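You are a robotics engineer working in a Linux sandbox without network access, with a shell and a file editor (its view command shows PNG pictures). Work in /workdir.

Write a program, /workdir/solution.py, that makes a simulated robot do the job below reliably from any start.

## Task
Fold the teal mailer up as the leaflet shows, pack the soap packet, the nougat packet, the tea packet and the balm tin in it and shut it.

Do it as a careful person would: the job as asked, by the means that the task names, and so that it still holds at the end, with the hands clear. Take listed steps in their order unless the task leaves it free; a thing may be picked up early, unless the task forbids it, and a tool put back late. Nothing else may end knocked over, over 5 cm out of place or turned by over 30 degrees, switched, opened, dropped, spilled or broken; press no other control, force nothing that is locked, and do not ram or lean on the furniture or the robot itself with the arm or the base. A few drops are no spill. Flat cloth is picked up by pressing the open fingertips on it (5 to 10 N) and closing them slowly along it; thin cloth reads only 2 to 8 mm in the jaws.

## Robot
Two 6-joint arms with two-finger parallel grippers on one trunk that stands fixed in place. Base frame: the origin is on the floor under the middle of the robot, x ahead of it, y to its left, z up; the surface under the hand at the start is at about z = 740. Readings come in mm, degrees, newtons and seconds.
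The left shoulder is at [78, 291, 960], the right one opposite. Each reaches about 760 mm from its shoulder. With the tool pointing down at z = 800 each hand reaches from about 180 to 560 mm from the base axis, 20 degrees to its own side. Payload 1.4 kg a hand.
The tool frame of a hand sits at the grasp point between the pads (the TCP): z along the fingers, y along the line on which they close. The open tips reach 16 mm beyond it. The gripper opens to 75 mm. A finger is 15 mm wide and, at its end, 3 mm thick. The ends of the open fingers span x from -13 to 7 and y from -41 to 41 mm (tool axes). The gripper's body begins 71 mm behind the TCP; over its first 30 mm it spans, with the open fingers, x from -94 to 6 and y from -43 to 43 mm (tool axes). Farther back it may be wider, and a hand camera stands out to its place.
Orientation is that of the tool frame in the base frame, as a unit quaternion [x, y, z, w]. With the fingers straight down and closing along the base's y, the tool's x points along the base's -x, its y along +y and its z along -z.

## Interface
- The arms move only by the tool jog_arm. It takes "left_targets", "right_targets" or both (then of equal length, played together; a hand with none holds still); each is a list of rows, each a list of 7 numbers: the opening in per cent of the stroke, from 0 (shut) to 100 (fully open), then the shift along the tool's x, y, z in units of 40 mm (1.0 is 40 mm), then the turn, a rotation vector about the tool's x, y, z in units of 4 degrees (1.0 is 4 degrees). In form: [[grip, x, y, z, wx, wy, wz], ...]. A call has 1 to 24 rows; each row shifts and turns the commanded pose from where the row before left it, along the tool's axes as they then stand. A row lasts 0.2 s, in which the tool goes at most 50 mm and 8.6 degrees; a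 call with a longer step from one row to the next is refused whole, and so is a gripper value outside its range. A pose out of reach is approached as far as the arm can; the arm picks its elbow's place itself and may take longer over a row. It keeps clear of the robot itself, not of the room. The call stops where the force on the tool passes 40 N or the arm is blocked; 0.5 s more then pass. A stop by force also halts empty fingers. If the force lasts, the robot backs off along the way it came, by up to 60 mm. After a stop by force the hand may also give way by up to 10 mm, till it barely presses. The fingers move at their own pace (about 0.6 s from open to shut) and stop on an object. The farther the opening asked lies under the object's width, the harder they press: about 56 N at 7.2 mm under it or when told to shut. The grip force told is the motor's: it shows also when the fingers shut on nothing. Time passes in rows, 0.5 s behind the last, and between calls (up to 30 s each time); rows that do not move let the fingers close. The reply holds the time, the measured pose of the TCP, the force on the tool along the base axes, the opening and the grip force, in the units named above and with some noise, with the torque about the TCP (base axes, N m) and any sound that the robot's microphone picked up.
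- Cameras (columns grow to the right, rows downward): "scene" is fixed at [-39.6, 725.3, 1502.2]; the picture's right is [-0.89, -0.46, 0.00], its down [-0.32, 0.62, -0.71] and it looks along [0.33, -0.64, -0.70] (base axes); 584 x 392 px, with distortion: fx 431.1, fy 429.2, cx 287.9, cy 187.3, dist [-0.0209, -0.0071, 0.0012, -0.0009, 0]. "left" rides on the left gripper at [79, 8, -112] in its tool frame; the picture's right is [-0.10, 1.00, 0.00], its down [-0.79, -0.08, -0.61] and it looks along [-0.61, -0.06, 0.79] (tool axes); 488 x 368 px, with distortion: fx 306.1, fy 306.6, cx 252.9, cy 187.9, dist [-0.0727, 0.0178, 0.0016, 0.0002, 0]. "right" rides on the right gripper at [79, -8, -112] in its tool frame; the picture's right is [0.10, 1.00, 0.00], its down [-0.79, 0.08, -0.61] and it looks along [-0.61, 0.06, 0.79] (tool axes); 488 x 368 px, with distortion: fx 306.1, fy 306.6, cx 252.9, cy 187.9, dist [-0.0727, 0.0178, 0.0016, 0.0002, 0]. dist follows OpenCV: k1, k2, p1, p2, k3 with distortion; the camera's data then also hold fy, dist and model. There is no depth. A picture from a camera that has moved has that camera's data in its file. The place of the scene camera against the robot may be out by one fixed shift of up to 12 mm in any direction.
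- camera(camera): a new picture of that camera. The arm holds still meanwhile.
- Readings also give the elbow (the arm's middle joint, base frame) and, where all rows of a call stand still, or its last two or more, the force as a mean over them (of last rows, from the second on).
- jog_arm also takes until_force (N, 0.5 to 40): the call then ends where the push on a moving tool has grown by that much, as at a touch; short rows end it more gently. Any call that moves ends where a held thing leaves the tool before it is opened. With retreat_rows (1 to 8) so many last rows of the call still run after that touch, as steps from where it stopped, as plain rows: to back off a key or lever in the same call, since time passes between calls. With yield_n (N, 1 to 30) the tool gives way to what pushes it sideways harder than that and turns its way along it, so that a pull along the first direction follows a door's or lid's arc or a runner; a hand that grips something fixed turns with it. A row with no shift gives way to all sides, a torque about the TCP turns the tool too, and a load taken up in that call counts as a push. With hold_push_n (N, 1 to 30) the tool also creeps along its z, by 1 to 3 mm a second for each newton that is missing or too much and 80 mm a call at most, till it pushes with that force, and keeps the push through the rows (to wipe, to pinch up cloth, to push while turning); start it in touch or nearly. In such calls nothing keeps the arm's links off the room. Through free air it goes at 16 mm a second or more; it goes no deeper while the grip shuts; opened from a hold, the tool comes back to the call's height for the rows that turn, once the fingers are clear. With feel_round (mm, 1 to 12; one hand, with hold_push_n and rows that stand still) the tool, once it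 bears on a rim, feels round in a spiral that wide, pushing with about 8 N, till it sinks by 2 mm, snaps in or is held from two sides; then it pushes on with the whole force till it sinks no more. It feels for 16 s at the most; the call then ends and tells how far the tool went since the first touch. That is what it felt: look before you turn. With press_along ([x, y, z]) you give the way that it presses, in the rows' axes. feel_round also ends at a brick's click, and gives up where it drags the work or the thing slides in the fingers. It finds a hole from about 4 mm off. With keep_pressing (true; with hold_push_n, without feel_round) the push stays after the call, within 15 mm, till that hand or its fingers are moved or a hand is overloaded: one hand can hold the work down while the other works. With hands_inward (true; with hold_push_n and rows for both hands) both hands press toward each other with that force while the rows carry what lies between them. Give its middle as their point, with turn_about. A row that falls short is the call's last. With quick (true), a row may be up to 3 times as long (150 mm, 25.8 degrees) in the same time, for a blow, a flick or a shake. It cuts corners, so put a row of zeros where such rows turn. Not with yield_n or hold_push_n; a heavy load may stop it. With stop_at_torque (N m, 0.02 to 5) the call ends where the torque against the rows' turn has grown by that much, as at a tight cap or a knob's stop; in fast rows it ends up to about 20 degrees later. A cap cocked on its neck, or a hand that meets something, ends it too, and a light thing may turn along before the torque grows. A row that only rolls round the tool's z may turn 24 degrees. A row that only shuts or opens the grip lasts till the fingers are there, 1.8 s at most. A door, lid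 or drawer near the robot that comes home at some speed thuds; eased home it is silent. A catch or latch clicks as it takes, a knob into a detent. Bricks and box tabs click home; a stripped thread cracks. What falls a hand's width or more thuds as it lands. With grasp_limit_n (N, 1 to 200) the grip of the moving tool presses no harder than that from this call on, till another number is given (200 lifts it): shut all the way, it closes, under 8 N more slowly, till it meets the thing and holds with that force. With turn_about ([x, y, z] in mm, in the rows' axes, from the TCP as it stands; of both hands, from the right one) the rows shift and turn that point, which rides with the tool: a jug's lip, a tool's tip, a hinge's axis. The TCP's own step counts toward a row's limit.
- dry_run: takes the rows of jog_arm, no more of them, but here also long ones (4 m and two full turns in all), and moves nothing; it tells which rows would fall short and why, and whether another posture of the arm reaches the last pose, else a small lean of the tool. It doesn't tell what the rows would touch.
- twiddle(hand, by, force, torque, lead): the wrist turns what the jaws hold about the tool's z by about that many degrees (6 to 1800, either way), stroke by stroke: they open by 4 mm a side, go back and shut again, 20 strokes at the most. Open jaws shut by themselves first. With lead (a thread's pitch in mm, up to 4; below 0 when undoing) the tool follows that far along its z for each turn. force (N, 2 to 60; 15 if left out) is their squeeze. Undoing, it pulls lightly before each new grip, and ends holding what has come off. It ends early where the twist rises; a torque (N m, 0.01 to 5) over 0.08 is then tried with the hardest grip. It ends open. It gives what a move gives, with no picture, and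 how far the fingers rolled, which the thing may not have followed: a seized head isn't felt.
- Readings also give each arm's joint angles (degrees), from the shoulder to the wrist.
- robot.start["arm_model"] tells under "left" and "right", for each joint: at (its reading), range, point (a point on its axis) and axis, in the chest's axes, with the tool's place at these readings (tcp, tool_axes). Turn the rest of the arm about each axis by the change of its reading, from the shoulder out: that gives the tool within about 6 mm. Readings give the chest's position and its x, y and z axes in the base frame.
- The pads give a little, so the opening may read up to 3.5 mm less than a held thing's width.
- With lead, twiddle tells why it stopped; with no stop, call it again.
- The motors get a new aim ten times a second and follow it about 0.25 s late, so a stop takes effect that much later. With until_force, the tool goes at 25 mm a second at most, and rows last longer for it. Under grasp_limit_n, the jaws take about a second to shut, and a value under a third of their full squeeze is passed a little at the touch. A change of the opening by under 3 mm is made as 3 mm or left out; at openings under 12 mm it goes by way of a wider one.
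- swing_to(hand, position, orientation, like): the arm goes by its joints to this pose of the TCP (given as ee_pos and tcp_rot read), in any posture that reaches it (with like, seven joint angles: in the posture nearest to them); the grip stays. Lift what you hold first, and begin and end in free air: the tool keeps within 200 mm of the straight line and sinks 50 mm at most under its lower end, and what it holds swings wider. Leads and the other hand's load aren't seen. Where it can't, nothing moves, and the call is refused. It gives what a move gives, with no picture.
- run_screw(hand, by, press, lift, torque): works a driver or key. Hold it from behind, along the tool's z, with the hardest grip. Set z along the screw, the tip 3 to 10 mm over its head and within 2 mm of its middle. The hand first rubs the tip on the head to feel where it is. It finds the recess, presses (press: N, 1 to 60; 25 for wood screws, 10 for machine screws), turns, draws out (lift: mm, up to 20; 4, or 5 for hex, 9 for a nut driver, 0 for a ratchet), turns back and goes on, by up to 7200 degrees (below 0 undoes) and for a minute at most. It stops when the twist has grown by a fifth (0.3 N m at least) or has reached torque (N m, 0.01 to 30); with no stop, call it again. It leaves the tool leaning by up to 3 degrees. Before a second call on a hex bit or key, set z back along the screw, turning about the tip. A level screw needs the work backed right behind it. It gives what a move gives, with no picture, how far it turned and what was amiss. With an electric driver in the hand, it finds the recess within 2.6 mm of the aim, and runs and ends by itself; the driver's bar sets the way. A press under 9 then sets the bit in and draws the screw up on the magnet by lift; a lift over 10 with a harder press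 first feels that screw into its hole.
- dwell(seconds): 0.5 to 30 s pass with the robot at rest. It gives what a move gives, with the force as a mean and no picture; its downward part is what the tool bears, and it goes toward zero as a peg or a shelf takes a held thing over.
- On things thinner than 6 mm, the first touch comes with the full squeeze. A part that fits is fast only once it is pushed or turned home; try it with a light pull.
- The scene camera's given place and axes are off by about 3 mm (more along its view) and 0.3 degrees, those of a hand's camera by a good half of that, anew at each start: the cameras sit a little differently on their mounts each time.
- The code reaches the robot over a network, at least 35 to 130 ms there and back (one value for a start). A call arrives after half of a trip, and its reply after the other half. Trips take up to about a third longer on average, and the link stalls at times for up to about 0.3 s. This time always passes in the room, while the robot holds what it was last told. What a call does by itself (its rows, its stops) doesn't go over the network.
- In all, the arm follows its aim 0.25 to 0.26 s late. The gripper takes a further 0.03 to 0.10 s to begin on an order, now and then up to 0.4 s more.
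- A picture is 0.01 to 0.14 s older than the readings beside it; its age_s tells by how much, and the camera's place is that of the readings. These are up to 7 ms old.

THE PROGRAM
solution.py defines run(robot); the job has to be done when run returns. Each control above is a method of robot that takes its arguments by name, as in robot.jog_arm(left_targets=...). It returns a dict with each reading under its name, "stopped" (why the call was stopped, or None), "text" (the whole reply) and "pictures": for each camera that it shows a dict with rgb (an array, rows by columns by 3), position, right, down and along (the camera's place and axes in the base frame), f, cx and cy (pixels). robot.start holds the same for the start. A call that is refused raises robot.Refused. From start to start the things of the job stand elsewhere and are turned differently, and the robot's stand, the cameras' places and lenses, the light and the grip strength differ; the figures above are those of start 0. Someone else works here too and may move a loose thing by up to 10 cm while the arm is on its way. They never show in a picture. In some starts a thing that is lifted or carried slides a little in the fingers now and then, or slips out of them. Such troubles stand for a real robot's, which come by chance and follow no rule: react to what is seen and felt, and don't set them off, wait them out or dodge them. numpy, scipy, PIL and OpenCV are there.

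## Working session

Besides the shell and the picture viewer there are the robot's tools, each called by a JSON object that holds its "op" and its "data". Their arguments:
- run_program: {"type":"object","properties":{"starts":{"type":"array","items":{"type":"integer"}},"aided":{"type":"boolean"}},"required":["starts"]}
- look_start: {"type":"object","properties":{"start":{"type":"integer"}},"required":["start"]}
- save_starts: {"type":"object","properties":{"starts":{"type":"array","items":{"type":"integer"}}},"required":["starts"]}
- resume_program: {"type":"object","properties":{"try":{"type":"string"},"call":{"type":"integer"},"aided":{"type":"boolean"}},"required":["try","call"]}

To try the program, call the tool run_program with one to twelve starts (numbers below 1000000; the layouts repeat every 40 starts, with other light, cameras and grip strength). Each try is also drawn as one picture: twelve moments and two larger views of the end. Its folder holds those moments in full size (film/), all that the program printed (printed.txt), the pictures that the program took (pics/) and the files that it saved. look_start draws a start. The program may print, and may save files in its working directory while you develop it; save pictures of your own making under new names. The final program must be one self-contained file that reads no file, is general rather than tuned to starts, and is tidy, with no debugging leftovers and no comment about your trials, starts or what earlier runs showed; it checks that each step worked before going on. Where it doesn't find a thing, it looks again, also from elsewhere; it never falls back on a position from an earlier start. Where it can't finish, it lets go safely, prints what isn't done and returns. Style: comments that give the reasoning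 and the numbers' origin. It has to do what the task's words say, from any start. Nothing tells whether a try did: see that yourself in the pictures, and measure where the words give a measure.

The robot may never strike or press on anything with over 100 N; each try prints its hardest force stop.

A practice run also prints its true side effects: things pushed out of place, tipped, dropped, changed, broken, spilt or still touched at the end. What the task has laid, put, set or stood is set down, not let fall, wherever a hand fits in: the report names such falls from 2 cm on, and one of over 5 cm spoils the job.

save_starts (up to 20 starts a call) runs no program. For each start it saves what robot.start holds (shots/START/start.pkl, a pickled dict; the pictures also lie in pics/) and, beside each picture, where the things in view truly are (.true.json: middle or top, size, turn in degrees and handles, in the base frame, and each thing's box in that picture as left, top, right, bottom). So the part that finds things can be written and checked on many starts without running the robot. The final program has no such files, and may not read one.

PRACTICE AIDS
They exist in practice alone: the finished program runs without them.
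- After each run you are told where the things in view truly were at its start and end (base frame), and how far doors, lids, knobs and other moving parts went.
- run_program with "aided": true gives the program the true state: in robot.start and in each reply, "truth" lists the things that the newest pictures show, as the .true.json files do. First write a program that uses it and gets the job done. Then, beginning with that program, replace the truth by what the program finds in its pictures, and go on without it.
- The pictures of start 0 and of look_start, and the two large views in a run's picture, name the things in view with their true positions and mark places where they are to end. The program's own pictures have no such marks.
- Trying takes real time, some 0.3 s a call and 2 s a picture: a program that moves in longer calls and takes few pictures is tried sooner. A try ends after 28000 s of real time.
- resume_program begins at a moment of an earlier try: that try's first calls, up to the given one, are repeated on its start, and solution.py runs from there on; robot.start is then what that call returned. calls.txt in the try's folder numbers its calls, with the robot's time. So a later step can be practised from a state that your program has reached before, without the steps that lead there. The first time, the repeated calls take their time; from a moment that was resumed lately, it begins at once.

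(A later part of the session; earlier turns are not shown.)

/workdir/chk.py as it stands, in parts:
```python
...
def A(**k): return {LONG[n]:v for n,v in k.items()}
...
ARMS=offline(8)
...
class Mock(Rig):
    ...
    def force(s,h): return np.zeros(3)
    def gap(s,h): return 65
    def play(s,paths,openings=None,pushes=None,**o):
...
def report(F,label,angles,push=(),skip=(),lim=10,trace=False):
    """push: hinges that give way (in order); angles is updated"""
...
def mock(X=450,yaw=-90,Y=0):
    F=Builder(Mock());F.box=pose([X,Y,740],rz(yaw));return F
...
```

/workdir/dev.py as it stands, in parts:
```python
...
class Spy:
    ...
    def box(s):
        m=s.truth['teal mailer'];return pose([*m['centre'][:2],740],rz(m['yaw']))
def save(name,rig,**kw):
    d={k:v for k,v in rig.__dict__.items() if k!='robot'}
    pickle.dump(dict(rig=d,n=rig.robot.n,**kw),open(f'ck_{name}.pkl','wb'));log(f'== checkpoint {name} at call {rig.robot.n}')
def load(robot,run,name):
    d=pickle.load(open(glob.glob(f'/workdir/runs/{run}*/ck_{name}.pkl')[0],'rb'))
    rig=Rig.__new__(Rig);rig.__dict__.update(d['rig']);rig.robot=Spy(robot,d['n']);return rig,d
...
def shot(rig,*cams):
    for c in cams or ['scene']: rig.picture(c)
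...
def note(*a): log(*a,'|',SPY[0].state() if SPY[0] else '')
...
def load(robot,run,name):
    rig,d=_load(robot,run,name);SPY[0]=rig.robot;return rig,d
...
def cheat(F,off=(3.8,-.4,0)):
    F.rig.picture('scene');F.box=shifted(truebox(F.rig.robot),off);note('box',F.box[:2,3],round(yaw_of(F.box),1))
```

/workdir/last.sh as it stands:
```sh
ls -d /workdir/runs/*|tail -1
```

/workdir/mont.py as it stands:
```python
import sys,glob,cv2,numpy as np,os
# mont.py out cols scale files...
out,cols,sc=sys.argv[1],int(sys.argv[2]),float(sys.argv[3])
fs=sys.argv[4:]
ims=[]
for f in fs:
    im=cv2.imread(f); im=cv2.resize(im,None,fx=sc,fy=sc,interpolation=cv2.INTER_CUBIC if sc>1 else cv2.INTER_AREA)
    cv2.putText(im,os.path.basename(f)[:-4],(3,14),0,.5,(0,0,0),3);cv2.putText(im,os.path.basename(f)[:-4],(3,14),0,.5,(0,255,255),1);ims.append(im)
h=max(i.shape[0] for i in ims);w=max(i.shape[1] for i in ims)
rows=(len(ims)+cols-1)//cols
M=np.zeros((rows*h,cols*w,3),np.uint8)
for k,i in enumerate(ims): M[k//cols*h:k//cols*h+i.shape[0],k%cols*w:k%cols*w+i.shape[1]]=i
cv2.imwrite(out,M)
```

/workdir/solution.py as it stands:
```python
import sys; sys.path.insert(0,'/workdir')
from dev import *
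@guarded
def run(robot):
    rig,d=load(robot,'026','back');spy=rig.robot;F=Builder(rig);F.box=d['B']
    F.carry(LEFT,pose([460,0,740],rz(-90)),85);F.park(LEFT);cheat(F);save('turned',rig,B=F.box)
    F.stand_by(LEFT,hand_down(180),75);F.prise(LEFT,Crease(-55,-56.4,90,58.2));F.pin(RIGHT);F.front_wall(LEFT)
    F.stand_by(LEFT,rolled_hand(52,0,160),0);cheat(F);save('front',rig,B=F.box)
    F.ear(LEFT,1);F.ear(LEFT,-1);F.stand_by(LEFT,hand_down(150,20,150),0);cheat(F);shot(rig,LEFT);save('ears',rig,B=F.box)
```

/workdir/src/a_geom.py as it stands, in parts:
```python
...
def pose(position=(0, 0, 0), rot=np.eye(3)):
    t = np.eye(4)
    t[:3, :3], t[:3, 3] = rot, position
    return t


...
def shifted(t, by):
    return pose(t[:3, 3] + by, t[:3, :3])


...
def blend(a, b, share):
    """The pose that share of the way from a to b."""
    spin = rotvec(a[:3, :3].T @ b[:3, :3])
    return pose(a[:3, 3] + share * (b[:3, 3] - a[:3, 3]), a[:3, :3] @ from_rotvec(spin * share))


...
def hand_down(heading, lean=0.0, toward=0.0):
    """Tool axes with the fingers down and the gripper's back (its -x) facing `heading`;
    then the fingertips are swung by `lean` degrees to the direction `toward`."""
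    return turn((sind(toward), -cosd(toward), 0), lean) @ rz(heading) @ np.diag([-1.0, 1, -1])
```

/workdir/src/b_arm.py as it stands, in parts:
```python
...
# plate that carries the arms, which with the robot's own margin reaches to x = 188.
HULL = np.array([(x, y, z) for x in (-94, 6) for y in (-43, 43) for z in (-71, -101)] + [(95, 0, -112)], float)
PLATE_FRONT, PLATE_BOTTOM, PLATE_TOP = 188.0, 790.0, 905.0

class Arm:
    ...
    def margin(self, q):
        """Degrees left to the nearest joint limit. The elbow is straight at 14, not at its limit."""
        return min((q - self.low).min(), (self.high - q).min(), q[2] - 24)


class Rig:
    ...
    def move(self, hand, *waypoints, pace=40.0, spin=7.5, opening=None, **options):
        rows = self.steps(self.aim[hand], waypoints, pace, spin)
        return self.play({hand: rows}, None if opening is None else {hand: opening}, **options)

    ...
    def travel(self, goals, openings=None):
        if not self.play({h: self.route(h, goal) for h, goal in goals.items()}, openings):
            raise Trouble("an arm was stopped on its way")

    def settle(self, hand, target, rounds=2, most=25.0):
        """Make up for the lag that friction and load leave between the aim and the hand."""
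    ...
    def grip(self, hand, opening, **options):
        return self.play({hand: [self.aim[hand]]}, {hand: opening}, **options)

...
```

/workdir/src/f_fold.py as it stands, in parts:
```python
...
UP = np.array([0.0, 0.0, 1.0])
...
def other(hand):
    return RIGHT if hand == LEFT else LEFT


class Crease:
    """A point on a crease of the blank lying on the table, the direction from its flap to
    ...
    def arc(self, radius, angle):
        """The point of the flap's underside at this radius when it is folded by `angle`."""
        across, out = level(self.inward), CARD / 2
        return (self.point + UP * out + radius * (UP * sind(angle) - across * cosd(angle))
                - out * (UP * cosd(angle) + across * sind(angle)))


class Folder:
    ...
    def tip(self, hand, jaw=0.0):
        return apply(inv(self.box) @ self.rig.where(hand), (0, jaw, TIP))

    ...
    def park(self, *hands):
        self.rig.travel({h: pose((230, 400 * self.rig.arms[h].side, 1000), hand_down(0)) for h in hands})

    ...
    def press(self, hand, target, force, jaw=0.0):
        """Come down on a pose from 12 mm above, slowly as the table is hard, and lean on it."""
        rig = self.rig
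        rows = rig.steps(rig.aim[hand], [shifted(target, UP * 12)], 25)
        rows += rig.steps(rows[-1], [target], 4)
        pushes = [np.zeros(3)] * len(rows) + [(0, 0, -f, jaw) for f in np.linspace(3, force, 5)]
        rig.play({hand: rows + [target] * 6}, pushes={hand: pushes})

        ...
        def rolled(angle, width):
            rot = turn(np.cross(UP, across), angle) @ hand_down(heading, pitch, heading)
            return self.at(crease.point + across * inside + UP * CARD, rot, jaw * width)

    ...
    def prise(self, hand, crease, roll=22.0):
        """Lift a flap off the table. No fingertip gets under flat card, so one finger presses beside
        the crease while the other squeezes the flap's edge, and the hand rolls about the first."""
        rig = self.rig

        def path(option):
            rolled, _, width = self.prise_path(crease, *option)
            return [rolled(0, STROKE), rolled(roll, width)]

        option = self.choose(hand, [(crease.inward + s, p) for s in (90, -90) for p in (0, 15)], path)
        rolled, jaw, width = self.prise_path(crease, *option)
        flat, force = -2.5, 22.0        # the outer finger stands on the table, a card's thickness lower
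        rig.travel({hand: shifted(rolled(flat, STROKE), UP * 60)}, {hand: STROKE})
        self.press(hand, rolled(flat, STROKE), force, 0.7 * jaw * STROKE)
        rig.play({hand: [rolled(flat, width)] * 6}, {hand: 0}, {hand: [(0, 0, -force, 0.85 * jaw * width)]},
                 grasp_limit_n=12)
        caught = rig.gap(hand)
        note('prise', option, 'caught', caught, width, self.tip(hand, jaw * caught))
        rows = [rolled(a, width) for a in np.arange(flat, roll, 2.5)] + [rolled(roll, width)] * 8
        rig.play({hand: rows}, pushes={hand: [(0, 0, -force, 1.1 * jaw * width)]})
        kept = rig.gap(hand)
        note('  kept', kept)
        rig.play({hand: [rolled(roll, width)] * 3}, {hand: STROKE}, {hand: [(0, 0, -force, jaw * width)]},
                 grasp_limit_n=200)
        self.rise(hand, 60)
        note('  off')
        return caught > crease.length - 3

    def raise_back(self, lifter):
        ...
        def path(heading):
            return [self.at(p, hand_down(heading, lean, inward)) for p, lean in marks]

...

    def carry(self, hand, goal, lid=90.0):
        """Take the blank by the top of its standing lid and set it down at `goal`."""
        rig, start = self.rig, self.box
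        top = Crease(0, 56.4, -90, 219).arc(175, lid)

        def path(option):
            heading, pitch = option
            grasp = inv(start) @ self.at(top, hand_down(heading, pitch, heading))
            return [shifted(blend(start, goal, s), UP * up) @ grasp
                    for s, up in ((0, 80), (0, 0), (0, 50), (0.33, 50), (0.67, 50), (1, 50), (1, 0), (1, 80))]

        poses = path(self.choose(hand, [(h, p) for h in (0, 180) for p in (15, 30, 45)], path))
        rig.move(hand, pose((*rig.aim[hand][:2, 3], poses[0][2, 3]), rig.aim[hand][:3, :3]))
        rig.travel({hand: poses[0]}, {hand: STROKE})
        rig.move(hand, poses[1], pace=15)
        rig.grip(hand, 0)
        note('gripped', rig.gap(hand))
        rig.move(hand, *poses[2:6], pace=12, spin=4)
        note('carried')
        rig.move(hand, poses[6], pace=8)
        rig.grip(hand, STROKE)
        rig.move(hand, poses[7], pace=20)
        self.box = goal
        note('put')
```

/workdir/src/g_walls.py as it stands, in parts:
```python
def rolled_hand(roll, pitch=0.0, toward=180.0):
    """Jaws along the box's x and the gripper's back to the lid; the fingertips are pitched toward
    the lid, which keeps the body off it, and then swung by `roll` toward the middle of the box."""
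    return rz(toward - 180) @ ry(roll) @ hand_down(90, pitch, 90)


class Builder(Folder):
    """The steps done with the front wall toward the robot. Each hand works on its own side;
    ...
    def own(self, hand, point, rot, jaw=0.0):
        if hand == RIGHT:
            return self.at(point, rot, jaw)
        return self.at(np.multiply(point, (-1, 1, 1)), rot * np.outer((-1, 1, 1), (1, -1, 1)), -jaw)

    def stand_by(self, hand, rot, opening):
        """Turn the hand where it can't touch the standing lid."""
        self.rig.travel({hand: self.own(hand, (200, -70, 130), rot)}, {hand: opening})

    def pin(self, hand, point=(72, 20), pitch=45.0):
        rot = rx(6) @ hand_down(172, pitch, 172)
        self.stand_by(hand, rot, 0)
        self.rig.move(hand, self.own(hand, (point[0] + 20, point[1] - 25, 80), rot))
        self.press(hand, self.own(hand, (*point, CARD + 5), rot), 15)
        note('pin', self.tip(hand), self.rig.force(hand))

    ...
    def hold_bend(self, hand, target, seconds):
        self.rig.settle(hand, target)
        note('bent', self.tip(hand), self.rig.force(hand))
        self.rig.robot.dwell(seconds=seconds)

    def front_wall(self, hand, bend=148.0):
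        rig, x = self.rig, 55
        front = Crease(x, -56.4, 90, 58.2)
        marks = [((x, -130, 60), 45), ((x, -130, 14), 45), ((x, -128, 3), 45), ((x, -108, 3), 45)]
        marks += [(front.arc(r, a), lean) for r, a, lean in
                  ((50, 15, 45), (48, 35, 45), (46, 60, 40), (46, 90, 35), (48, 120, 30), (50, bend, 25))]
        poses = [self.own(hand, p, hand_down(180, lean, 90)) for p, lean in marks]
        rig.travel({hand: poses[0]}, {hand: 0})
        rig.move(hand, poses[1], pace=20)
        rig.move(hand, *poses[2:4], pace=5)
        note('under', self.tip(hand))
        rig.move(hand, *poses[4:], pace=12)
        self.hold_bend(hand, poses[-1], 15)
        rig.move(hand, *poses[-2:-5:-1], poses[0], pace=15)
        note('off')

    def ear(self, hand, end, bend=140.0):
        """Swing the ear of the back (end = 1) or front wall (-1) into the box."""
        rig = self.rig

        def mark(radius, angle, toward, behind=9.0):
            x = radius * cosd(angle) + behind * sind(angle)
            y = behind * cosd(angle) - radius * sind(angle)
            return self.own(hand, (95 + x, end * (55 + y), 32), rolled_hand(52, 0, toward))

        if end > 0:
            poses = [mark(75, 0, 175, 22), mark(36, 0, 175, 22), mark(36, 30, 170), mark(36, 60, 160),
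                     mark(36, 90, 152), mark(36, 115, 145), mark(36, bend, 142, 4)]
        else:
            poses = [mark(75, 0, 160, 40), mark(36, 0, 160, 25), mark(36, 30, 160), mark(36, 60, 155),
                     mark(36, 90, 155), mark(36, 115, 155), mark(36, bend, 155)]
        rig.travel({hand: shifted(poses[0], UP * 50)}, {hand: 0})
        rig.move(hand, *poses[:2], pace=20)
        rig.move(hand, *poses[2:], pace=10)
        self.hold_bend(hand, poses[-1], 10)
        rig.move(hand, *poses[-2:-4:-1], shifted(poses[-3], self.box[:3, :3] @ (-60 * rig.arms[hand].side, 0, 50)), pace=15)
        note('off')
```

```bash
cd /workdir; python - <<'EOF'
s=open('src/f_fold.py').read()
i=s.index('    def carry');s=s[:i]
open('src/f_fold.py','w').write(s)
s=open('src/g_walls.py').read()
s=s.replace('''    def stand_by(''','''    def carry(self, hand, goal, lid=85.0):
        """Take the blank by the top of its standing lid and set it down at `goal`."""
        rig, start = self.rig, self.box
        grasp = inv(start) @ self.own(hand, Crease(35, 56.4, -90, 219).arc(160, lid), hand_down(180, 45, 180))
        clear = grasp @ pose((0, 0, -45))
        way = [shifted(blend(start, goal, s), UP * up) @ grasp for s, up in ((0, 35), (0.33, 35), (0.67, 35), (1, 35))]
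        rig.travel({hand: shifted(start @ clear, UP * 50)}, {hand: STROKE})
        rig.move(hand, start @ grasp, pace=15)
        rig.grip(hand, 0)
        note('gripped', rig.gap(hand))
        rig.move(hand, *way, pace=12, spin=4)
        rig.settle(hand, way[-1])
        note('carried')
        rig.move(hand, shifted(rig.aim[hand], UP * -35), pace=8)
        rig.grip(hand, STROKE)
        rig.move(hand, goal @ grasp @ pose((0, 0, -130)), pace=20)
        self.box = goal
        note('put')

    def stand_by(''')
open('src/g_walls.py','w').write(s)
EOF
cat > t2.py <<'EOF'
from chk import *
for X0,Y0,yaw in[(376,-87,-10),(320,-60,0),(400,-60,0)]:
  for X in (440,460,480):
    F=mock(X0,yaw,Y0)
    try: F.carry(LEFT,pose([X,0,740],rz(-90)));print(X0,X,min(ARMS[LEFT].margin(r[2][LEFT]) for r in F.rig.rec[20:]))
    except Trouble as e: print(X0,X,e)
EOF
python t2.py
```

```text
376 440 3.0895537673158486
376 460 left cant reach row 6/7 [531.8 113.8 979.6] None
376 480 left cant reach row 24/24 [551.8  35.  935.8] None
320 440 3.089553767340192
320 460 left cant reach row 6/7 [531.8 113.8 979.6] None
320 480 left cant reach row 29/29 [551.8  35.  935.8] None
400 440 3.08955376735112
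400 460 left cant reach row 6/7 [531.8 113.8 979.6] None
400 480 left cant reach row 27/27 [551.8  35.  935.8] None
```

```bash
cd /workdir; python - <<'EOF'
s=open('src/g_walls.py').read()
s=s.replace('''    def stand_by(''','''    def nudge(self, hand, by):
        """Slide the blank away from the robot by the foot of its back wall."""
        rig, rot = self.rig, hand_down(180, 35, 90)
        self.stand_by(hand, rot, 0)
        rig.move(hand, self.own(hand, (0, 10, 60), rot), self.own(hand, (0, 35, 14), rot))
        rig.move(hand, self.own(hand, (0, 52 + by, 14), rot), pace=8)
        rig.move(hand, self.own(hand, (0, 10, 60), rot), pace=25)
        self.box = self.box @ pose((0, by, 0))

    def stand_by(''')
s=s.replace("""[((x, -130, 60), 45), ((x, -130, 14), 45), ((x, -128, 3), 45), ((x, -108, 3), 45)]""","""[((x, -126, 60), 32), ((x, -126, 14), 32), ((x, -126, 3), 32), ((x, -109, 3), 32)]""")
s=s.replace("((50, 15, 45), (48, 35, 45), (46, 60, 40), (46, 90, 35),","((51, 15, 33), (49, 35, 35), (46, 60, 35), (46, 90, 35),")
open('src/g_walls.py','w').write(s)
s=open('src/b_arm.py').read()
s=s.replace("+ [(95, 0, -112)], float)","""+ [(95, 0, -112)]
                + [(-44 + x, y, -170) for x, y in ((34, 0), (-34, 0), (0, 34), (0, -34))], float)""")
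open('src/b_arm.py','w').write(s)
EOF
cat > t2.py <<'EOF'
from chk import *
F=mock(376,-10,-87);F.carry(LEFT,pose([425,0,740],rz(-90)));F.rig.rec=[];a=A(B=84,F=8)
F.nudge(LEFT,35);report(F,'nudge',a)
F.front_wall(LEFT);report(F,'front',a,['F'])
EOF
python t2.py
sed -i 's/pose(\[460,0,740\],rz(-90)),85);F.park(LEFT)/pose([425,0,740],rz(-90)),85);F.nudge(LEFT,35);F.park(LEFT)/' solution.py
```

```text
nudge: n=34 m=12 arm=(237, 'wrist', 'g+', 20) L.B:tip=1@29 L.B:fin=6@29
front: n=38 m=52 arm=(244, 'wrist', 'g+', 0) F->150
```

{"op": "resume_program", "data": {"try": "026_start8", "call": 62, "aided": true}}

```text
start 8: the program ran to its end; ended at 206 s after 35 calls; force stops 0; side effects: welcome mailer is still touched; picture: runs/029_start8/film.png
truly, at the start (base frame, mm): teal mailer middle [376.0, -87.0, 741.0], turned -10.0 degrees; soap packet middle [225.0, 265.0, 751.0], turned -72.0 degrees; teal mailer inside top [376.0, -83.0, 743.0], turned -10.0 degrees; nougat packet middle [215.0, 170.0, 750.0], turned 69.0 degrees; tea packet middle [242.0, -246.0, 751.0], turned 179.0 degrees; balm tin middle [375.0, -298.0, 751.0], turned 119.0 degrees; teal mailer left lid wing middle [299.0, 100.0, 741.0], turned to 0.0 degrees (shut 90.0, open 0.0); teal mailer lid middle [405.0, 80.0, 741.0], turned to -0.0 degrees (shut 90.0, open 0.0); teal mailer left back ear middle [273.0, 17.0, 741.0], turned to 0.0 degrees (shut 90.0, open 0.0); teal mailer tuck flap middle [419.0, 159.0, 741.0], turned to -0.0 degrees (shut 90.0, open 0.0); teal mailer back wall middle [391.0, -2.0, 741.0], turned to -0.0 degrees (shut 90.0, open 0.0); teal mailer left outer wall middle [250.0, -64.0, 741.0], turned to -0.0 degrees (shut 90.0, open 0.0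); teal mailer left front ear middle [243.0, -148.0, 741.0], turned to -0.0 degrees (shut 90.0, open 0.0); teal mailer left wall top middle [218.0, -59.0, 741.0], turned to 0.0 degrees (shut 90.0, open 0.0); teal mailer front wall middle [361.0, -171.0, 741.0], turned to 0.0 degrees (shut 90.0, open 0.0); teal mailer left inner wall middle [187.0, -53.0, 741.0], turned to 0.0 degrees (shut 90.0, open 0.0)
truly, at the end (base frame, mm): teal mailer middle [484.0, 24.0, 741.0], turned -104.0 degrees; soap packet middle [225.0, 265.0, 751.0], turned -72.0 degrees; teal mailer inside top [488.0, 23.0, 743.0], turned -104.0 degrees; nougat packet middle [215.0, 170.0, 750.0], turned 69.0 degrees; tea packet middle [242.0, -246.0, 751.0], turned 179.0 degrees; balm tin middle [375.0, -298.0, 751.0], turned 119.0 degrees; teal mailer right outer wall middle [453.0, -100.0, 742.0], turned to 0.5 degrees (shut 90.0, open 0.0); teal mailer right back ear middle [517.0, -108.0, 768.0], turned to -5.7 degrees (shut 90.0, open 0.0); teal mailer right wall top middle [445.0, -131.0, 742.0], turned to 0.1 degrees (shut 90.0, open 0.0); teal mailer back wall middle [544.0, 9.0, 770.0], turned to 79.3 degrees (shut 90.0, open 0.0); teal mailer right front ear middle [373.0, -71.0, 746.0], turned to 1.2 degrees (shut 90.0, open 0.0); teal mailer right inner wall middle [437.0, -162.0, 742.0], turned to 0.0 degrees (shut 90.0, open 0.0); teal mailer right lid wing middle [532.0, -100.0, 853.0], turned to 0.0 degrees (shut 90.0, open 0.0); teal mailer front wall middle [402.0, 45.0, 746.0], turned to 8.3 degrees (shut 90.0, open 0.0); teal mailer lid middle [559.0, 5.0, 853.0], turned to 0.5 degrees (shut 90.0, open 0.0); teal mailer left front ear middle [433.0, 161.0, 745.0], turned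 to -0.1 degrees (shut 90.0, open 0.0)
truly, parts that move: teal mailer left lid wing turns from 90 (shut) to 0 (open) degrees: 0 at the start, 0 to 0.1 on the way, 0.1 at the end; teal mailer lid turns from 90 (shut) to 0 (open) degrees: -0 at the start, -0.2 to 6.4 on the way, 0.5 at the end; teal mailer left back ear turns from 90 (shut) to 0 (open) degrees: 0 at the start, -7.5 to 0 on the way, -7.5 at the end; teal mailer tuck flap turns from 90 (shut) to 0 (open) degrees: -0 at the start, -0 to 10.9 on the way, 7.7 at the end; teal mailer back wall turns from 90 (shut) to 0 (open) degrees: -0 at the start, -0 to 86.8 on the way, 79.3 at the end; teal mailer left outer wall turns from 90 (shut) to 0 (open) degrees: -0 at the start, -0 to 0.1 on the way, 0.1 at the end; teal mailer left front ear turns from 90 (shut) to 0 (open) degrees: -0 at the start, -0.1 to -0 on the way, -0.1 at the end; teal mailer left wall top turns from 90 (shut) to 0 (open) degrees: 0 at the start, -0.1 to 0 on the way, -0.1 at the end
```

```bash
cd /workdir; cat $(sh last.sh)/log.txt
```

```text
gripped 2.3 | #65 box 353,-97,742 y-10 t0 B=77 lid=6 T=6 lbe=-8 rbe=-8
carried | #68 box 429,28,765 y-90 t11 B=77 T=3 lbe=-8 rbe=-8
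put | #71 box 430,27,742 y-90 t0 B=84 T=8 lbe=-8
box [451.6  24.5] -86.7 | #77 box 448,25,742 y-87 t0 
== checkpoint turned at call 77
prise (0, 15) caught 64.0 67.44 [-59.6 -54.1   0.1] | #81 box 447,25,742 y-86 t0 B=77
  kept 54.2 | #82 box 447,25,741 y-86 t0 F=25 B=77
  off | #84 box 447,25,741 y-87 t0 F=6 B=77 T=8
pin [77.7 15.1  1.8] [-1.4  0.1 14.8] | #87 box 447,25,741 y-87 t0 F=6 B=77 rbe=-8
under [ -57.7 -113.4    2.1] | #90 box 448,25,741 y-87 t0 F=6 B=77 rbe=-8
bent [-54.4 -14.1  29.9] [-0.1 -1.3  0.8] | #93 box 484,24,741 y-104 t0 F=8 B=79 rbe=-6
off | #95 box 484,24,741 y-104 t0 F=8 B=79 rbe=-6
box [487.8  23.7] -104.2 | #97 box 484,24,741 y-104 t0 F=8 B=79 rbe=-6
== checkpoint front at call 97
line 97, in ear
    rig.travel({hand: shifted(poses[0], UP * 50)}, {hand: 0})
    ~~~~~~~~~~^^^^^^^^^^^^^^^^^^^^^^^^^^^^^^^^^^^^^^^^^^^^^^^
  File "/workdir/src/b_arm.py", line 219, in travel
    if not self.play({h: self.route(h, goal) for h, goal in goals.items()}, openings):
                         ~~~~~~~~~~^^^^^^^^^
  File "/workdir/src/b_arm.py", line 209, in route
    raise Trouble(f"the {hand} arm can't reach where it has to go")
dev.Trouble: the left arm can't reach where it has to go

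wall 104
```

```bash
cd /workdir; ls runs/029_start8/film; sed -n 60,98p runs/029_start8/calls.txt | cut -c1-110; python mont.py v/a.png 4 0.8 runs/029_start8/film/*.png
```

```text
00_116s.png
01_116s.png
02_123s.png
03_130s.png
04_139s.png
05_148s.png
06_156s.png
07_165s.png
08_175s.png
09_199s.png
10_206s.png
11_206s.png
60 113.7 s jog_arm
61 116.1 s jog_arm
62 116.2 s camera
63 119.6 s jog_arm
64 121.4 s jog_arm
65 123.0 s jog_arm
66 128.4 s jog_arm
67 129.4 s jog_arm
68 130.4 s jog_arm
69 131.9 s jog_arm
70 133.1 s jog_arm
71 135.1 s jog_arm
72 138.6 s jog_arm
73 140.8 s jog_arm
74 142.8 s jog_arm
75 144.2 s jog_arm
76 147.8 s jog_arm
77 147.8 s camera
78 151.3 s jog_arm
79 153.0 s jog_arm
80 155.8 s jog_arm
81 157.6 s jog_arm
82 161.8 s jog_arm
83 163.0 s jog_arm
84 164.6 s jog_arm
85 168.2 s jog_arm
86 169.6 s jog_arm
87 172.5 s jog_arm
88 174.9 s jog_arm
89 176.1 s jog_arm
90 178.1 s jog_arm
91 181.3 s jog_arm
92 182.3 s jog_arm
93 183.2 s jog_arm
94 198.8 s dwell
95 201.4 s jog_arm
96 206.0 s jog_arm
97 206.1 s camera
```

View /workdir/v/a.png

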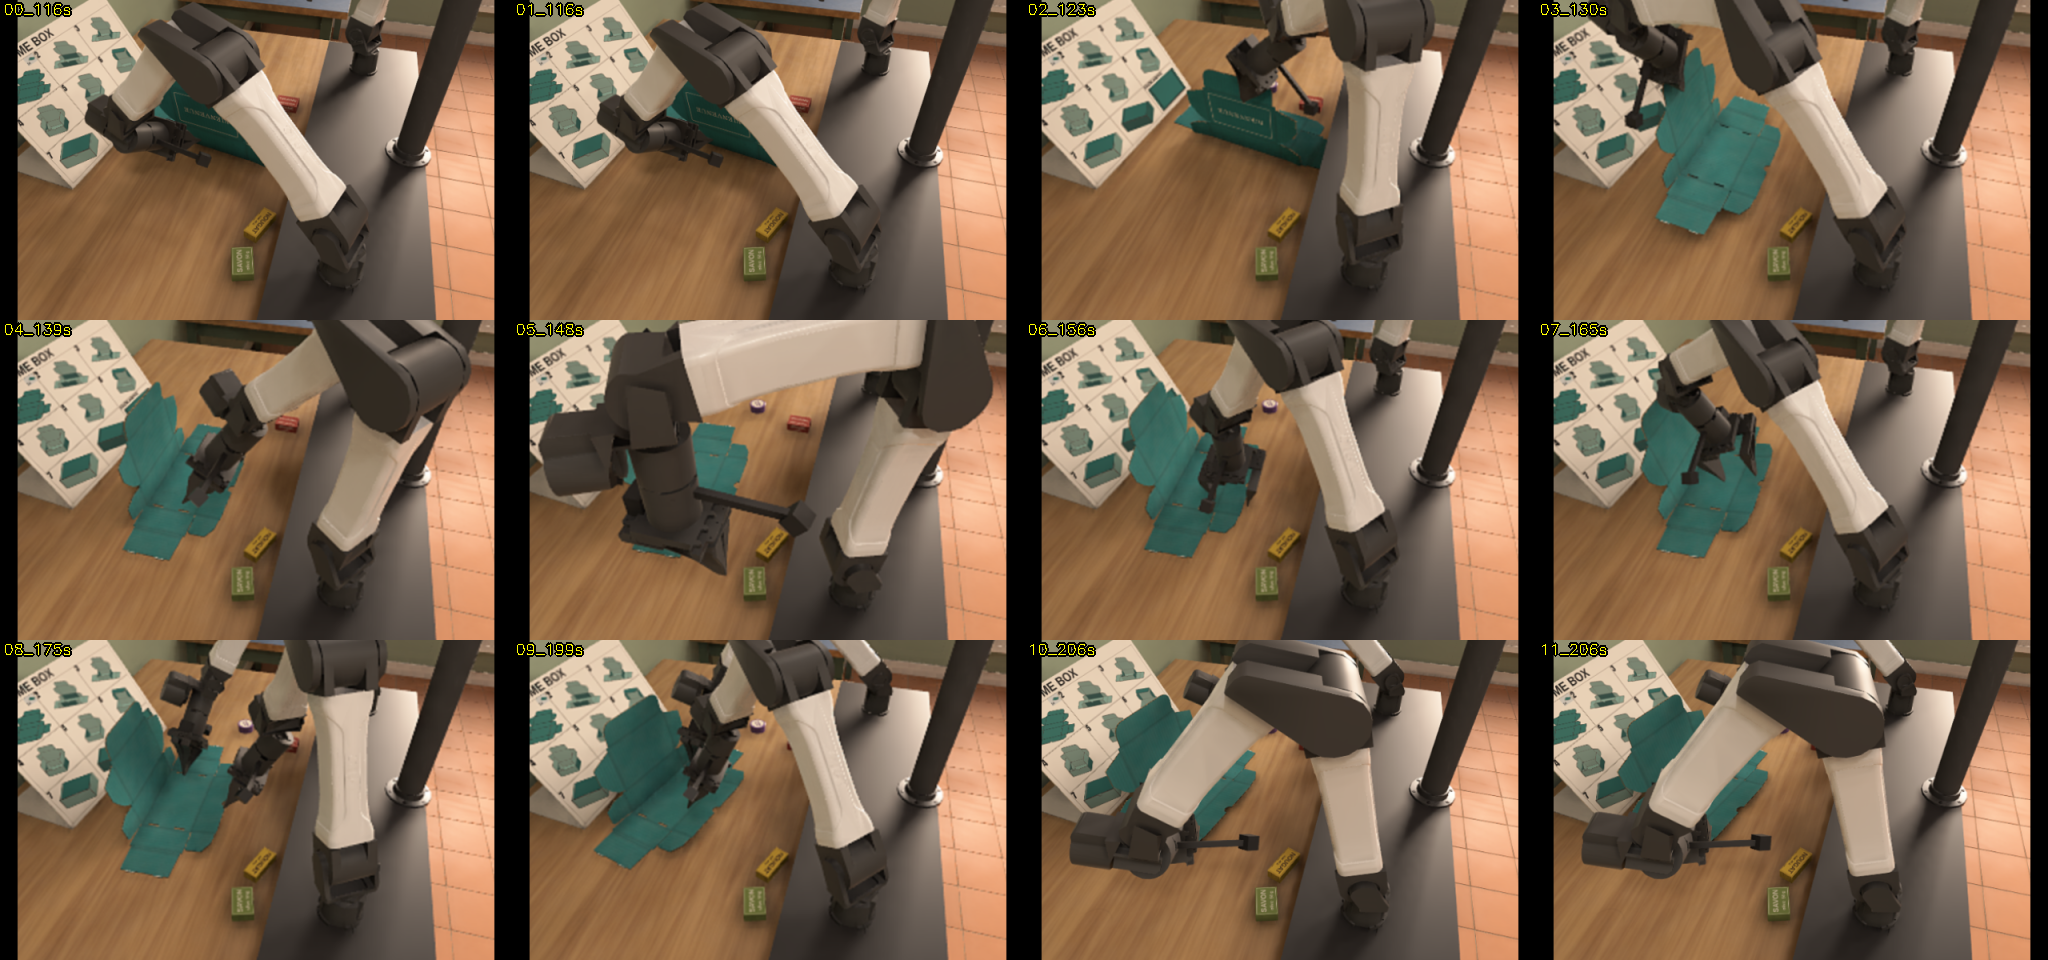

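```bash
cd /workdir; python - <<'EOF'
s=open('src/g_walls.py').read()
i=s.index('    def front_wall');j=s.index('    def ear(')
s=s[:i]+'''    def front_wall(self, hand, bend=148.0):
        rig, x, gap = self.rig, 45, 50
        front = Crease(x, -56.4, 90, 58.2)
        marks = [((x, -126, 50), 38), ((x, -126, 14), 45), ((x, -126, 2), 45), ((x, -106, 2), 45)]
        marks += [(front.arc(r, a), lean) for r, a, lean in
                  ((49, 15, 45), (48, 35, 45), (46, 60, 42), (46, 90, 38), (48, 120, 32), (50, bend, 28))]
        poses = [self.own(hand, p, hand_down(180, lean, 90), gap / 2) for p, lean in marks]
        rig.travel({hand: poses[0]}, {hand: gap})
        rig.move(hand, poses[1], pace=20)
        rig.move(hand, *poses[2:4], pace=5)
        note('under', self.tip(hand, -rig.arms[hand].side * gap / 2))
        rig.move(hand, *poses[4:7], pace=8)
        note('60')
        rig.move(hand, *poses[7:], pace=12)
        self.hold_bend(hand, poses[-1], 15)
        rig.move(hand, *poses[-2:-4:-1], self.own(hand, (x, -100, 90), hand_down(180, 35, 90), gap / 2), pace=15)
        note('off')

'''+s[j:]
s=s.replace("""        rig.travel({hand: shifted(start @ clear, UP * 50)}, {hand: STROKE})
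""","""        above = shifted(start @ clear, UP * 50)
        rig.move(hand, shifted(rig.aim[hand], start[:3, :3] @ (-70 * rig.arms[hand].side, 30, 130)))
        rig.travel({hand: above}, {hand: STROKE})
""")
s=s.replace("""        self.box = self.box @ pose((0, by, 0))
""","""        self.box = self.box @ pose((0, by, 0))
        self.stand_by(hand, rot, 0)
""")
s=s.replace("CARD + 5), rot), 15)","CARD + 5), rot), 22)")
open('src/g_walls.py','w').write(s)
s=open('src/f_fold.py').read()
s=s.replace("[rolled(roll, width)] * 8","[rolled(roll, width)] * 30")
open('src/f_fold.py','w').write(s)
EOF
cat > t2.py <<'EOF'
from chk import *
F=mock(376,-10,-87);F.raise_back(LEFT);F.rig.rec=[];a=A(B=84,T=10)
F.carry(LEFT,pose([425,0,740],rz(-90)));B=F.box;F.box=pose([376,-87,740],rz(-10));rec=F.rig.rec
n=[i for i,r in enumerate(rec) if r[3][LEFT]==0 and i>12][0];F.rig.rec=rec[:n];report(F,'to grasp',a);F.box=B;F.rig.rec=rec[-7:];report(F,'away',a)
F.park(RIGHT);report(F,'park',a)
F.nudge(LEFT,35);report(F,'nudge',a)
F.stand_by(LEFT,hand_down(180),75);F.prise(LEFT,Crease(-55,-56.4,90,58.2));report(F,'prise',a,skip=['F']);a.update(A(F=10))
F.pin(RIGHT);report(F,'pin',a)
F.front_wall(LEFT);report(F,'front',a,['F']);a.update(A(F=85))
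F.stand_by(LEFT,rolled_hand(52,0,160),0);report(F,'sb',a)
F.ear(LEFT,1);s=report(F,'lbe',a,['lbe']);a.update(A(lbe=85))
F.ear(LEFT,-1);s2=report(F,'lfe',a,['lfe'])
EOF
python t2.py
```

```text
to grasp: n=24 m=33 arm=(136, 'f-', 'f+', 23)
away: n=7 m=8 arm=(252, 'f-', 'f+', 0)
park: n=9 m=8 arm=(369, 'f-', 'f+', 0)
nudge: n=41 m=12 arm=(253, 'wrist', 'rail', 33) L.B:tip=1@29 L.B:fin=6@29
prise: n=77 m=14 arm=(356, 'wrist', 'rail', 12) L.T:wrist=7@74
pin: n=31 m=10 arm=(48, 'g+', 'g+', 21)
front: n=44 m=20 arm=(56, 'g-', 'back', 34) F->149 R.rfe:rail=9@30 R.rfe:fin=4@34 R.F:fin=5@35
sb: n=21 m=37 arm=(98, 'wrist', 'fore', 0)
lbe: n=41 m=29 arm=(169, 'cam', 'back', 30) lbe->137
lfe: n=32 m=39 arm=(160, 'f-', 'g+', 21) lfe->137 L.lbe:fin=9@19
```

```bash
cd /workdir; cat > solution.py <<'EOF'
import sys; sys.path.insert(0,'/workdir')
from dev import *
@guarded
def run(robot):
    rig,d=load(robot,'026','back');spy=rig.robot;F=Builder(rig);F.box=d['B']
    F.carry(LEFT,pose([425,0,740],rz(-90)),85);F.nudge(LEFT,35);note('nudged');cheat(F);save('turned',rig,B=F.box)
    F.prise(LEFT,Crease(-55,-56.4,90,58.2));F.pin(RIGHT);F.front_wall(LEFT)
    F.stand_by(LEFT,rolled_hand(52,0,160),0);cheat(F);save('front',rig,B=F.box)
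    F.ear(LEFT,1);F.ear(LEFT,-1);F.stand_by(LEFT,hand_down(150,20,150),0);cheat(F);shot(rig,LEFT);save('ears',rig,B=F.box)
EOF
```

```text
(no output)
```

{"op": "resume_program", "data": {"try": "026_start8", "call": 62, "aided": true}}

```text
start 8: the program ran to its end; ended at 207 s after 35 calls; force stops 0; side effects: welcome mailer is still touched; picture: runs/030_start8/film.png
truly, at the start (base frame, mm): teal mailer middle [376.0, -87.0, 741.0], turned -10.0 degrees; soap packet middle [225.0, 265.0, 751.0], turned -72.0 degrees; teal mailer inside top [376.0, -83.0, 743.0], turned -10.0 degrees; nougat packet middle [215.0, 170.0, 750.0], turned 69.0 degrees; tea packet middle [242.0, -246.0, 751.0], turned 179.0 degrees; balm tin middle [375.0, -298.0, 751.0], turned 119.0 degrees; teal mailer left lid wing middle [299.0, 100.0, 741.0], turned to 0.0 degrees (shut 90.0, open 0.0); teal mailer lid middle [405.0, 80.0, 741.0], turned to -0.0 degrees (shut 90.0, open 0.0); teal mailer left back ear middle [273.0, 17.0, 741.0], turned to 0.0 degrees (shut 90.0, open 0.0); teal mailer tuck flap middle [419.0, 159.0, 741.0], turned to -0.0 degrees (shut 90.0, open 0.0); teal mailer back wall middle [391.0, -2.0, 741.0], turned to -0.0 degrees (shut 90.0, open 0.0); teal mailer left outer wall middle [250.0, -64.0, 741.0], turned to -0.0 degrees (shut 90.0, open 0.0); teal mailer left front ear middle [243.0, -148.0, 741.0], turned to -0.0 degrees (shut 90.0, open 0.0); teal mailer left wall top middle [218.0, -59.0, 741.0], turned to 0.0 degrees (shut 90.0, open 0.0); teal mailer front wall middle [361.0, -171.0, 741.0], turned to 0.0 degrees (shut 90.0, open 0.0); teal mailer left inner wall middle [187.0, -53.0, 741.0], turned to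 0.0 degrees (shut 90.0, open 0.0)
truly, at the end (base frame, mm): teal mailer middle [484.0, 6.0, 741.0], turned -108.0 degrees; soap packet middle [225.0, 265.0, 751.0], turned -72.0 degrees; teal mailer inside top [488.0, 5.0, 743.0], turned -108.0 degrees; nougat packet middle [215.0, 170.0, 750.0], turned 69.0 degrees; teal mailer right outer wall middle [445.0, -116.0, 742.0], turned to 0.8 degrees (shut 90.0, open 0.0); teal mailer right back ear middle [510.0, -128.0, 768.0], turned to -7.5 degrees (shut 90.0, open 0.0); teal mailer right wall top middle [435.0, -146.0, 742.0], turned to 0.0 degrees (shut 90.0, open 0.0); teal mailer right front ear middle [368.0, -83.0, 746.0], turned to 1.3 degrees (shut 90.0, open 0.0); teal mailer back wall middle [544.0, -13.0, 770.0], turned to 76.7 degrees (shut 90.0, open 0.0); teal mailer right inner wall middle [426.0, -177.0, 743.0], turned to -0.0 degrees (shut 90.0, open 0.0); teal mailer right lid wing middle [529.0, -122.0, 852.0], turned to 0.0 degrees (shut 90.0, open 0.0); teal mailer front wall middle [403.0, 32.0, 746.0], turned to 8.7 degrees (shut 90.0, open 0.0); teal mailer lid middle [562.0, -19.0, 852.0], turned to 0.5 degrees (shut 90.0, open 0.0); teal mailer left front ear middle [441.0, 146.0, 746.0], turned to 0.1 degrees (shut 90.0, open 0.0); teal mailer tuck flap middle [576.0, -24.0, 930.0], turned to 7.7 degrees (shut 90.0, open 0.0); teal mailer left outer wall middle [523.0, 127.0, 742.0], turned to 0.1 degrees (shut 90.0, open 0.0)
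truly, parts that move: teal mailer left lid wing turns from 90 (shut) to 0 (open) degrees: 0 at the start, 0 to 0.1 on the way, 0.1 at the end; teal mailer lid turns from 90 (shut) to 0 (open) degrees: -0 at the start, -0.2 to 1.3 on the way, 0.5 at the end; teal mailer left back ear turns from 90 (shut) to 0 (open) degrees: 0 at the start, -7.5 to 0 on the way, -7.5 at the end; teal mailer tuck flap turns from 90 (shut) to 0 (open) degrees: -0 at the start, -0 to 10.9 on the way, 7.7 at the end; teal mailer back wall turns from 90 (shut) to 0 (open) degrees: -0 at the start, -0 to 87.6 on the way, 76.7 at the end; teal mailer left outer wall turns from 90 (shut) to 0 (open) degrees: -0 at the start, -0 to 0.1 on the way, 0.1 at the end; teal mailer left front ear turns from 90 (shut) to 0 (open) degrees: -0 at the start, -0 to 0.1 on the way, 0.1 at the end; teal mailer left wall top turns from 90 (shut) to 0 (open) degrees: 0 at the start, 0 to 0 on the way, -0 at the end
```

```bash
cd /workdir; cat $(sh last.sh)/log.txt
```

```text
gripped 2.3 | #66 box 376,-87,742 y-10 t0 B=84 T=5 lbe=-8 rbe=-8
carried | #68 box 429,2,764 y-90 t11 B=77 T=3 lbe=-8 rbe=-8
put | #71 box 431,1,741 y-90 t0 B=84 T=8 lbe=-8
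nudged | #76 box 450,2,741 y-90 t0 B=77 T=8 lbe=-8
box [454.2   1.5] -90.2 | #77 box 450,2,741 y-90 t0 B=77 T=8 lbe=-8
== checkpoint turned at call 77
prise (0, 15) caught 64.4 67.44 [-59.4 -53.9  -0.3] | #80 box 449,2,742 y-90 t0 B=77 lbe=-8
  kept 54.2 | #82 box 449,2,741 y-90 t0 F=24 B=77 lbe=-8
  off | #84 box 449,2,741 y-90 t0 F=7 B=77 lbe=-8
pin [79.7 12.2 -0.4] [-1.4  0.9 20.3] | #87 box 449,2,741 y-90 t0 F=7 B=77 rbe=-8
under [ -46.5 -109.     2.4] | #90 box 449,2,741 y-90 t0 F=7 B=77 rbe=-8
60 | #91 box 454,4,744 y-93 t2 F=22 B=77 rbe=-8
bent [-45.6   6.7  41.2] [-1.1  1.1  1. ] | #93 box 484,6,741 y-108 t0 F=9 B=77 rbe=-8
off | #95 box 484,6,741 y-108 t0 F=9 B=77 rbe=-8
box [487.8   5.5] -107.7 | #97 box 484,6,741 y-108 t0 F=9 B=77 rbe=-8
== checkpoint front at call 97
ine 102, in ear
    rig.travel({hand: shifted(poses[0], UP * 50)}, {hand: 0})
    ~~~~~~~~~~^^^^^^^^^^^^^^^^^^^^^^^^^^^^^^^^^^^^^^^^^^^^^^^
  File "/workdir/src/b_arm.py", line 219, in travel
    if not self.play({h: self.route(h, goal) for h, goal in goals.items()}, openings):
                         ~~~~~~~~~~^^^^^^^^^
  File "/workdir/src/b_arm.py", line 209, in route
    raise Trouble(f"the {hand} arm can't reach where it has to go")
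dev.Trouble: the left arm can't reach where it has to go

wall 107
```

```bash
cd /workdir; python - <<'EOF'
s=open('src/g_walls.py').read()
i=s.index('    def pin(');j=s.index('    def ear(')
s=s[:i]+'''    def pin(self, hand, point=(35, -4), pitch=45.0):
        rot = hand_down(180, pitch, 180)
        self.stand_by(hand, rot, 0)
        self.rig.move(hand, self.own(hand, (point[0] + 35, point[1] - 15, 90), rot), self.own(hand, (point[0] + 10, point[1], 30), rot))
        self.press(hand, self.own(hand, (*point, CARD + 5), rot), 24)
        note('pin', self.tip(hand), self.rig.force(hand))

    def unpin(self, hand):
        rig = self.rig
        rot = inv(self.box)[:3, :3] @ rig.aim[hand][:3, :3]
        out = self.box[:3, :3] @ (-rig.arms[hand].side, 0, 0)
        rig.play({hand: [rig.aim[hand]] * 2})
        rig.move(hand, shifted(rig.aim[hand], UP * 85 + out * 25), shifted(rig.aim[hand], UP * 120 + out * 150), pace=30)

    def hold_bend(self, hand, target, seconds):
        self.rig.settle(hand, target)
        note('bent', self.tip(hand), self.rig.force(hand))
        self.rig.robot.dwell(seconds=seconds)

    def front_wall(self, hand, bend=152.0):
        rig, x, gap = self.rig, 60, 50
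        front = Crease(x, -56.4, 90, 58.2)

        def mark(point, lean):
            return self.own(hand, point, rx(lean) @ hand_down(180, 20, 180), gap / 2)

        scoop = [mark((x, -126, 50), 38), mark((x, -126, 14), 45), mark((x, -126, 4), 45), mark((x, -106, 4), 45)]
        sweep = [mark(front.arc(r, a), lean) for r, a, lean in
                 ((49, 15, 45), (47, 35, 45), (45, 60, 45), (45, 90, 42), (45, 118, 38), (47, 135, 32), (48, bend, 28))]
        rig.travel({hand: scoop[0]}, {hand: gap})
        rig.move(hand, scoop[1], pace=20)
        rig.move(hand, *scoop[2:], pace=5)
        note('under', self.tip(hand, -rig.arms[hand].side * gap / 2))
        rig.move(hand, *sweep[:3], pace=8)
        note('60')
        rig.move(hand, *sweep[3:5], pace=8)
        note('118')
        self.unpin(other(hand))
        note('unpinned')
        rig.move(hand, *sweep[5:], pace=8)
        self.hold_bend(hand, sweep[-1], 20)
        rig.move(hand, *sweep[-2:-5:-1], mark((x, -95, 90), 35), pace=15)
        note('off')

'''+s[j:]
open('src/g_walls.py','w').write(s)
s=open('src/f_fold.py').read()
s=s.replace("[rolled(roll, width)] * 30","[rolled(roll, width)] * 8")
open('src/f_fold.py','w').write(s)
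EOF
cat > t2.py <<'EOF'
from chk import *
F=mock(455);a=A(B=84,T=10)
F.stand_by(LEFT,hand_down(180),75);F.prise(LEFT,Crease(-55,-56.4,90,58.2));F.stand_by(LEFT,hand_down(180),75);report(F,'prise',a,skip=['F']);a.update(A(F=10))
F.pin(RIGHT);report(F,'pin',a)
F.front_wall(LEFT);report(F,'front',a,['F']);a.update(A(F=85))
F.stand_by(LEFT,rolled_hand(52,0,160),0);F.pin(RIGHT);report(F,'sb',a)
F.ear(LEFT,1);s=report(F,'lbe',a,['lbe']);a.update(A(lbe=85))
F.ear(LEFT,-1);s2=report(F,'lfe',a,['lfe'])
EOF
python t2.py
```

```text
prise: n=67 m=10 arm=(342, 'wrist', 'g+', 18) L.T:wrist=7@58
pin: n=32 m=9 arm=(151, 'g+', 'g+', 22)
front: n=61 m=26 arm=(38, 'g+', 'back', 35) F->181 R.F:rail=8@31 R.rfe:rail=8@31 R.F:fin=0@34 R.rfe:fin=4@33
sb: n=39 m=29 arm=(205, 'back', 'g+', 0)
lbe: n=41 m=32 arm=(137, 'f-', 'back', 30) lbe->137
lfe: n=32 m=39 arm=(129, 'f-', 'g-', 21) lfe->137 L.lbe:fin=9@19
```

```bash
cd /workdir; sed -i 's/(45, 118, 38)/(45, 112, 38)/' src/g_walls.py; cat > solution.py <<'EOF'
import sys; sys.path.insert(0,'/workdir')
from dev import *
@guarded
def run(robot):
    rig,d=load(robot,'030','turned');spy=rig.robot;F=Builder(rig);F.box=d['B']
    F.prise(LEFT,Crease(-55,-56.4,90,58.2));F.stand_by(LEFT,hand_down(180),75);F.pin(RIGHT);F.front_wall(LEFT)
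    F.stand_by(LEFT,rolled_hand(52,0,160),0);cheat(F);save('front',rig,B=F.box)
    F.pin(RIGHT);F.ear(LEFT,1);F.ear(LEFT,-1);F.stand_by(LEFT,hand_down(150,20,150),0);cheat(F);shot(rig,LEFT);save('ears',rig,B=F.box)
EOF
```

```text
(no output)
```

{"op": "resume_program", "data": {"try": "030_start8", "call": 77, "aided": true}}

```text
start 8: the program ran to its end; ended at 220 s after 26 calls; force stops 0; side effects: welcome mailer is still touched; picture: runs/031_start8/film.png
truly, at the start (base frame, mm): teal mailer middle [376.0, -87.0, 741.0], turned -10.0 degrees; soap packet middle [225.0, 265.0, 751.0], turned -72.0 degrees; teal mailer inside top [376.0, -83.0, 743.0], turned -10.0 degrees; nougat packet middle [215.0, 170.0, 750.0], turned 69.0 degrees; tea packet middle [242.0, -246.0, 751.0], turned 179.0 degrees; balm tin middle [375.0, -298.0, 751.0], turned 119.0 degrees; teal mailer left lid wing middle [299.0, 100.0, 741.0], turned to 0.0 degrees (shut 90.0, open 0.0); teal mailer lid middle [405.0, 80.0, 741.0], turned to -0.0 degrees (shut 90.0, open 0.0); teal mailer left back ear middle [273.0, 17.0, 741.0], turned to 0.0 degrees (shut 90.0, open 0.0); teal mailer tuck flap middle [419.0, 159.0, 741.0], turned to -0.0 degrees (shut 90.0, open 0.0); teal mailer back wall middle [391.0, -2.0, 741.0], turned to -0.0 degrees (shut 90.0, open 0.0); teal mailer left outer wall middle [250.0, -64.0, 741.0], turned to -0.0 degrees (shut 90.0, open 0.0); teal mailer left front ear middle [243.0, -148.0, 741.0], turned to -0.0 degrees (shut 90.0, open 0.0); teal mailer left wall top middle [218.0, -59.0, 741.0], turned to 0.0 degrees (shut 90.0, open 0.0); teal mailer front wall middle [361.0, -171.0, 741.0], turned to 0.0 degrees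 (shut 90.0, open 0.0); teal mailer left inner wall middle [187.0, -53.0, 741.0], turned to 0.0 degrees (shut 90.0, open 0.0)
truly, at the end (base frame, mm): teal mailer middle [520.0, -25.0, 741.0], turned -109.0 degrees; soap packet middle [225.0, 265.0, 751.0], turned -72.0 degrees; teal mailer inside top [524.0, -27.0, 743.0], turned -109.0 degrees; nougat packet middle [215.0, 170.0, 750.0], turned 69.0 degrees; teal mailer right outer wall middle [478.0, -146.0, 742.0], turned to 0.1 degrees (shut 90.0, open 0.0); teal mailer back wall middle [579.0, -46.0, 770.0], turned to 77.7 degrees (shut 90.0, open 0.0); teal mailer front wall middle [440.0, 2.0, 746.0], turned to 9.8 degrees (shut 90.0, open 0.0); teal mailer right back ear middle [543.0, -160.0, 768.0], turned to -7.5 degrees (shut 90.0, open 0.0); teal mailer right front ear middle [402.0, -111.0, 747.0], turned to 0.7 degrees (shut 90.0, open 0.0); teal mailer right wall top middle [468.0, -176.0, 742.0], turned to -0.0 degrees (shut 90.0, open 0.0); teal mailer lid middle [595.0, -51.0, 852.0], turned to 0.7 degrees (shut 90.0, open 0.0); teal mailer right lid wing middle [560.0, -154.0, 853.0], turned to 0.0 degrees (shut 90.0, open 0.0); teal mailer right inner wall middle [457.0, -207.0, 742.0], turned to -0.0 degrees (shut 90.0, open 0.0); teal mailer left outer wall middle [561.0, 95.0, 742.0], turned to 0.1 degrees (shut 90.0, open 0.0); teal mailer left back ear middle [620.0, 67.0, 768.0], turned to -6.0 degrees (shut 90.0, open 0.0); teal mailer left front ear middle [480.0, 115.0, 746.0], turned to 0.1 degrees (shut 90.0, open 0.0)
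truly, parts that move: teal mailer left lid wing turns from 90 (shut) to 0 (open) degrees: 0 at the start, 0 to 0.1 on the way, 0.1 at the end; teal mailer lid turns from 90 (shut) to 0 (open) degrees: -0 at the start, -0.2 to 1.3 on the way, 0.7 at the end; teal mailer left back ear turns from 90 (shut) to 0 (open) degrees: 0 at the start, -7.5 to 0 on the way, -6 at the end; teal mailer tuck flap turns from 90 (shut) to 0 (open) degrees: -0 at the start, -0 to 10.9 on the way, 7.7 at the end; teal mailer back wall turns from 90 (shut) to 0 (open) degrees: -0 at the start, -0 to 87.6 on the way, 77.7 at the end; teal mailer left outer wall turns from 90 (shut) to 0 (open) degrees: -0 at the start, -0 to 0.1 on the way, 0.1 at the end; teal mailer left front ear turns from 90 (shut) to 0 (open) degrees: -0 at the start, -0 to 0.1 on the way, 0.1 at the end; teal mailer left wall top turns from 90 (shut) to 0 (open) degrees: 0 at the start, -0.1 to 0 on the way, -0.1 at the end
```

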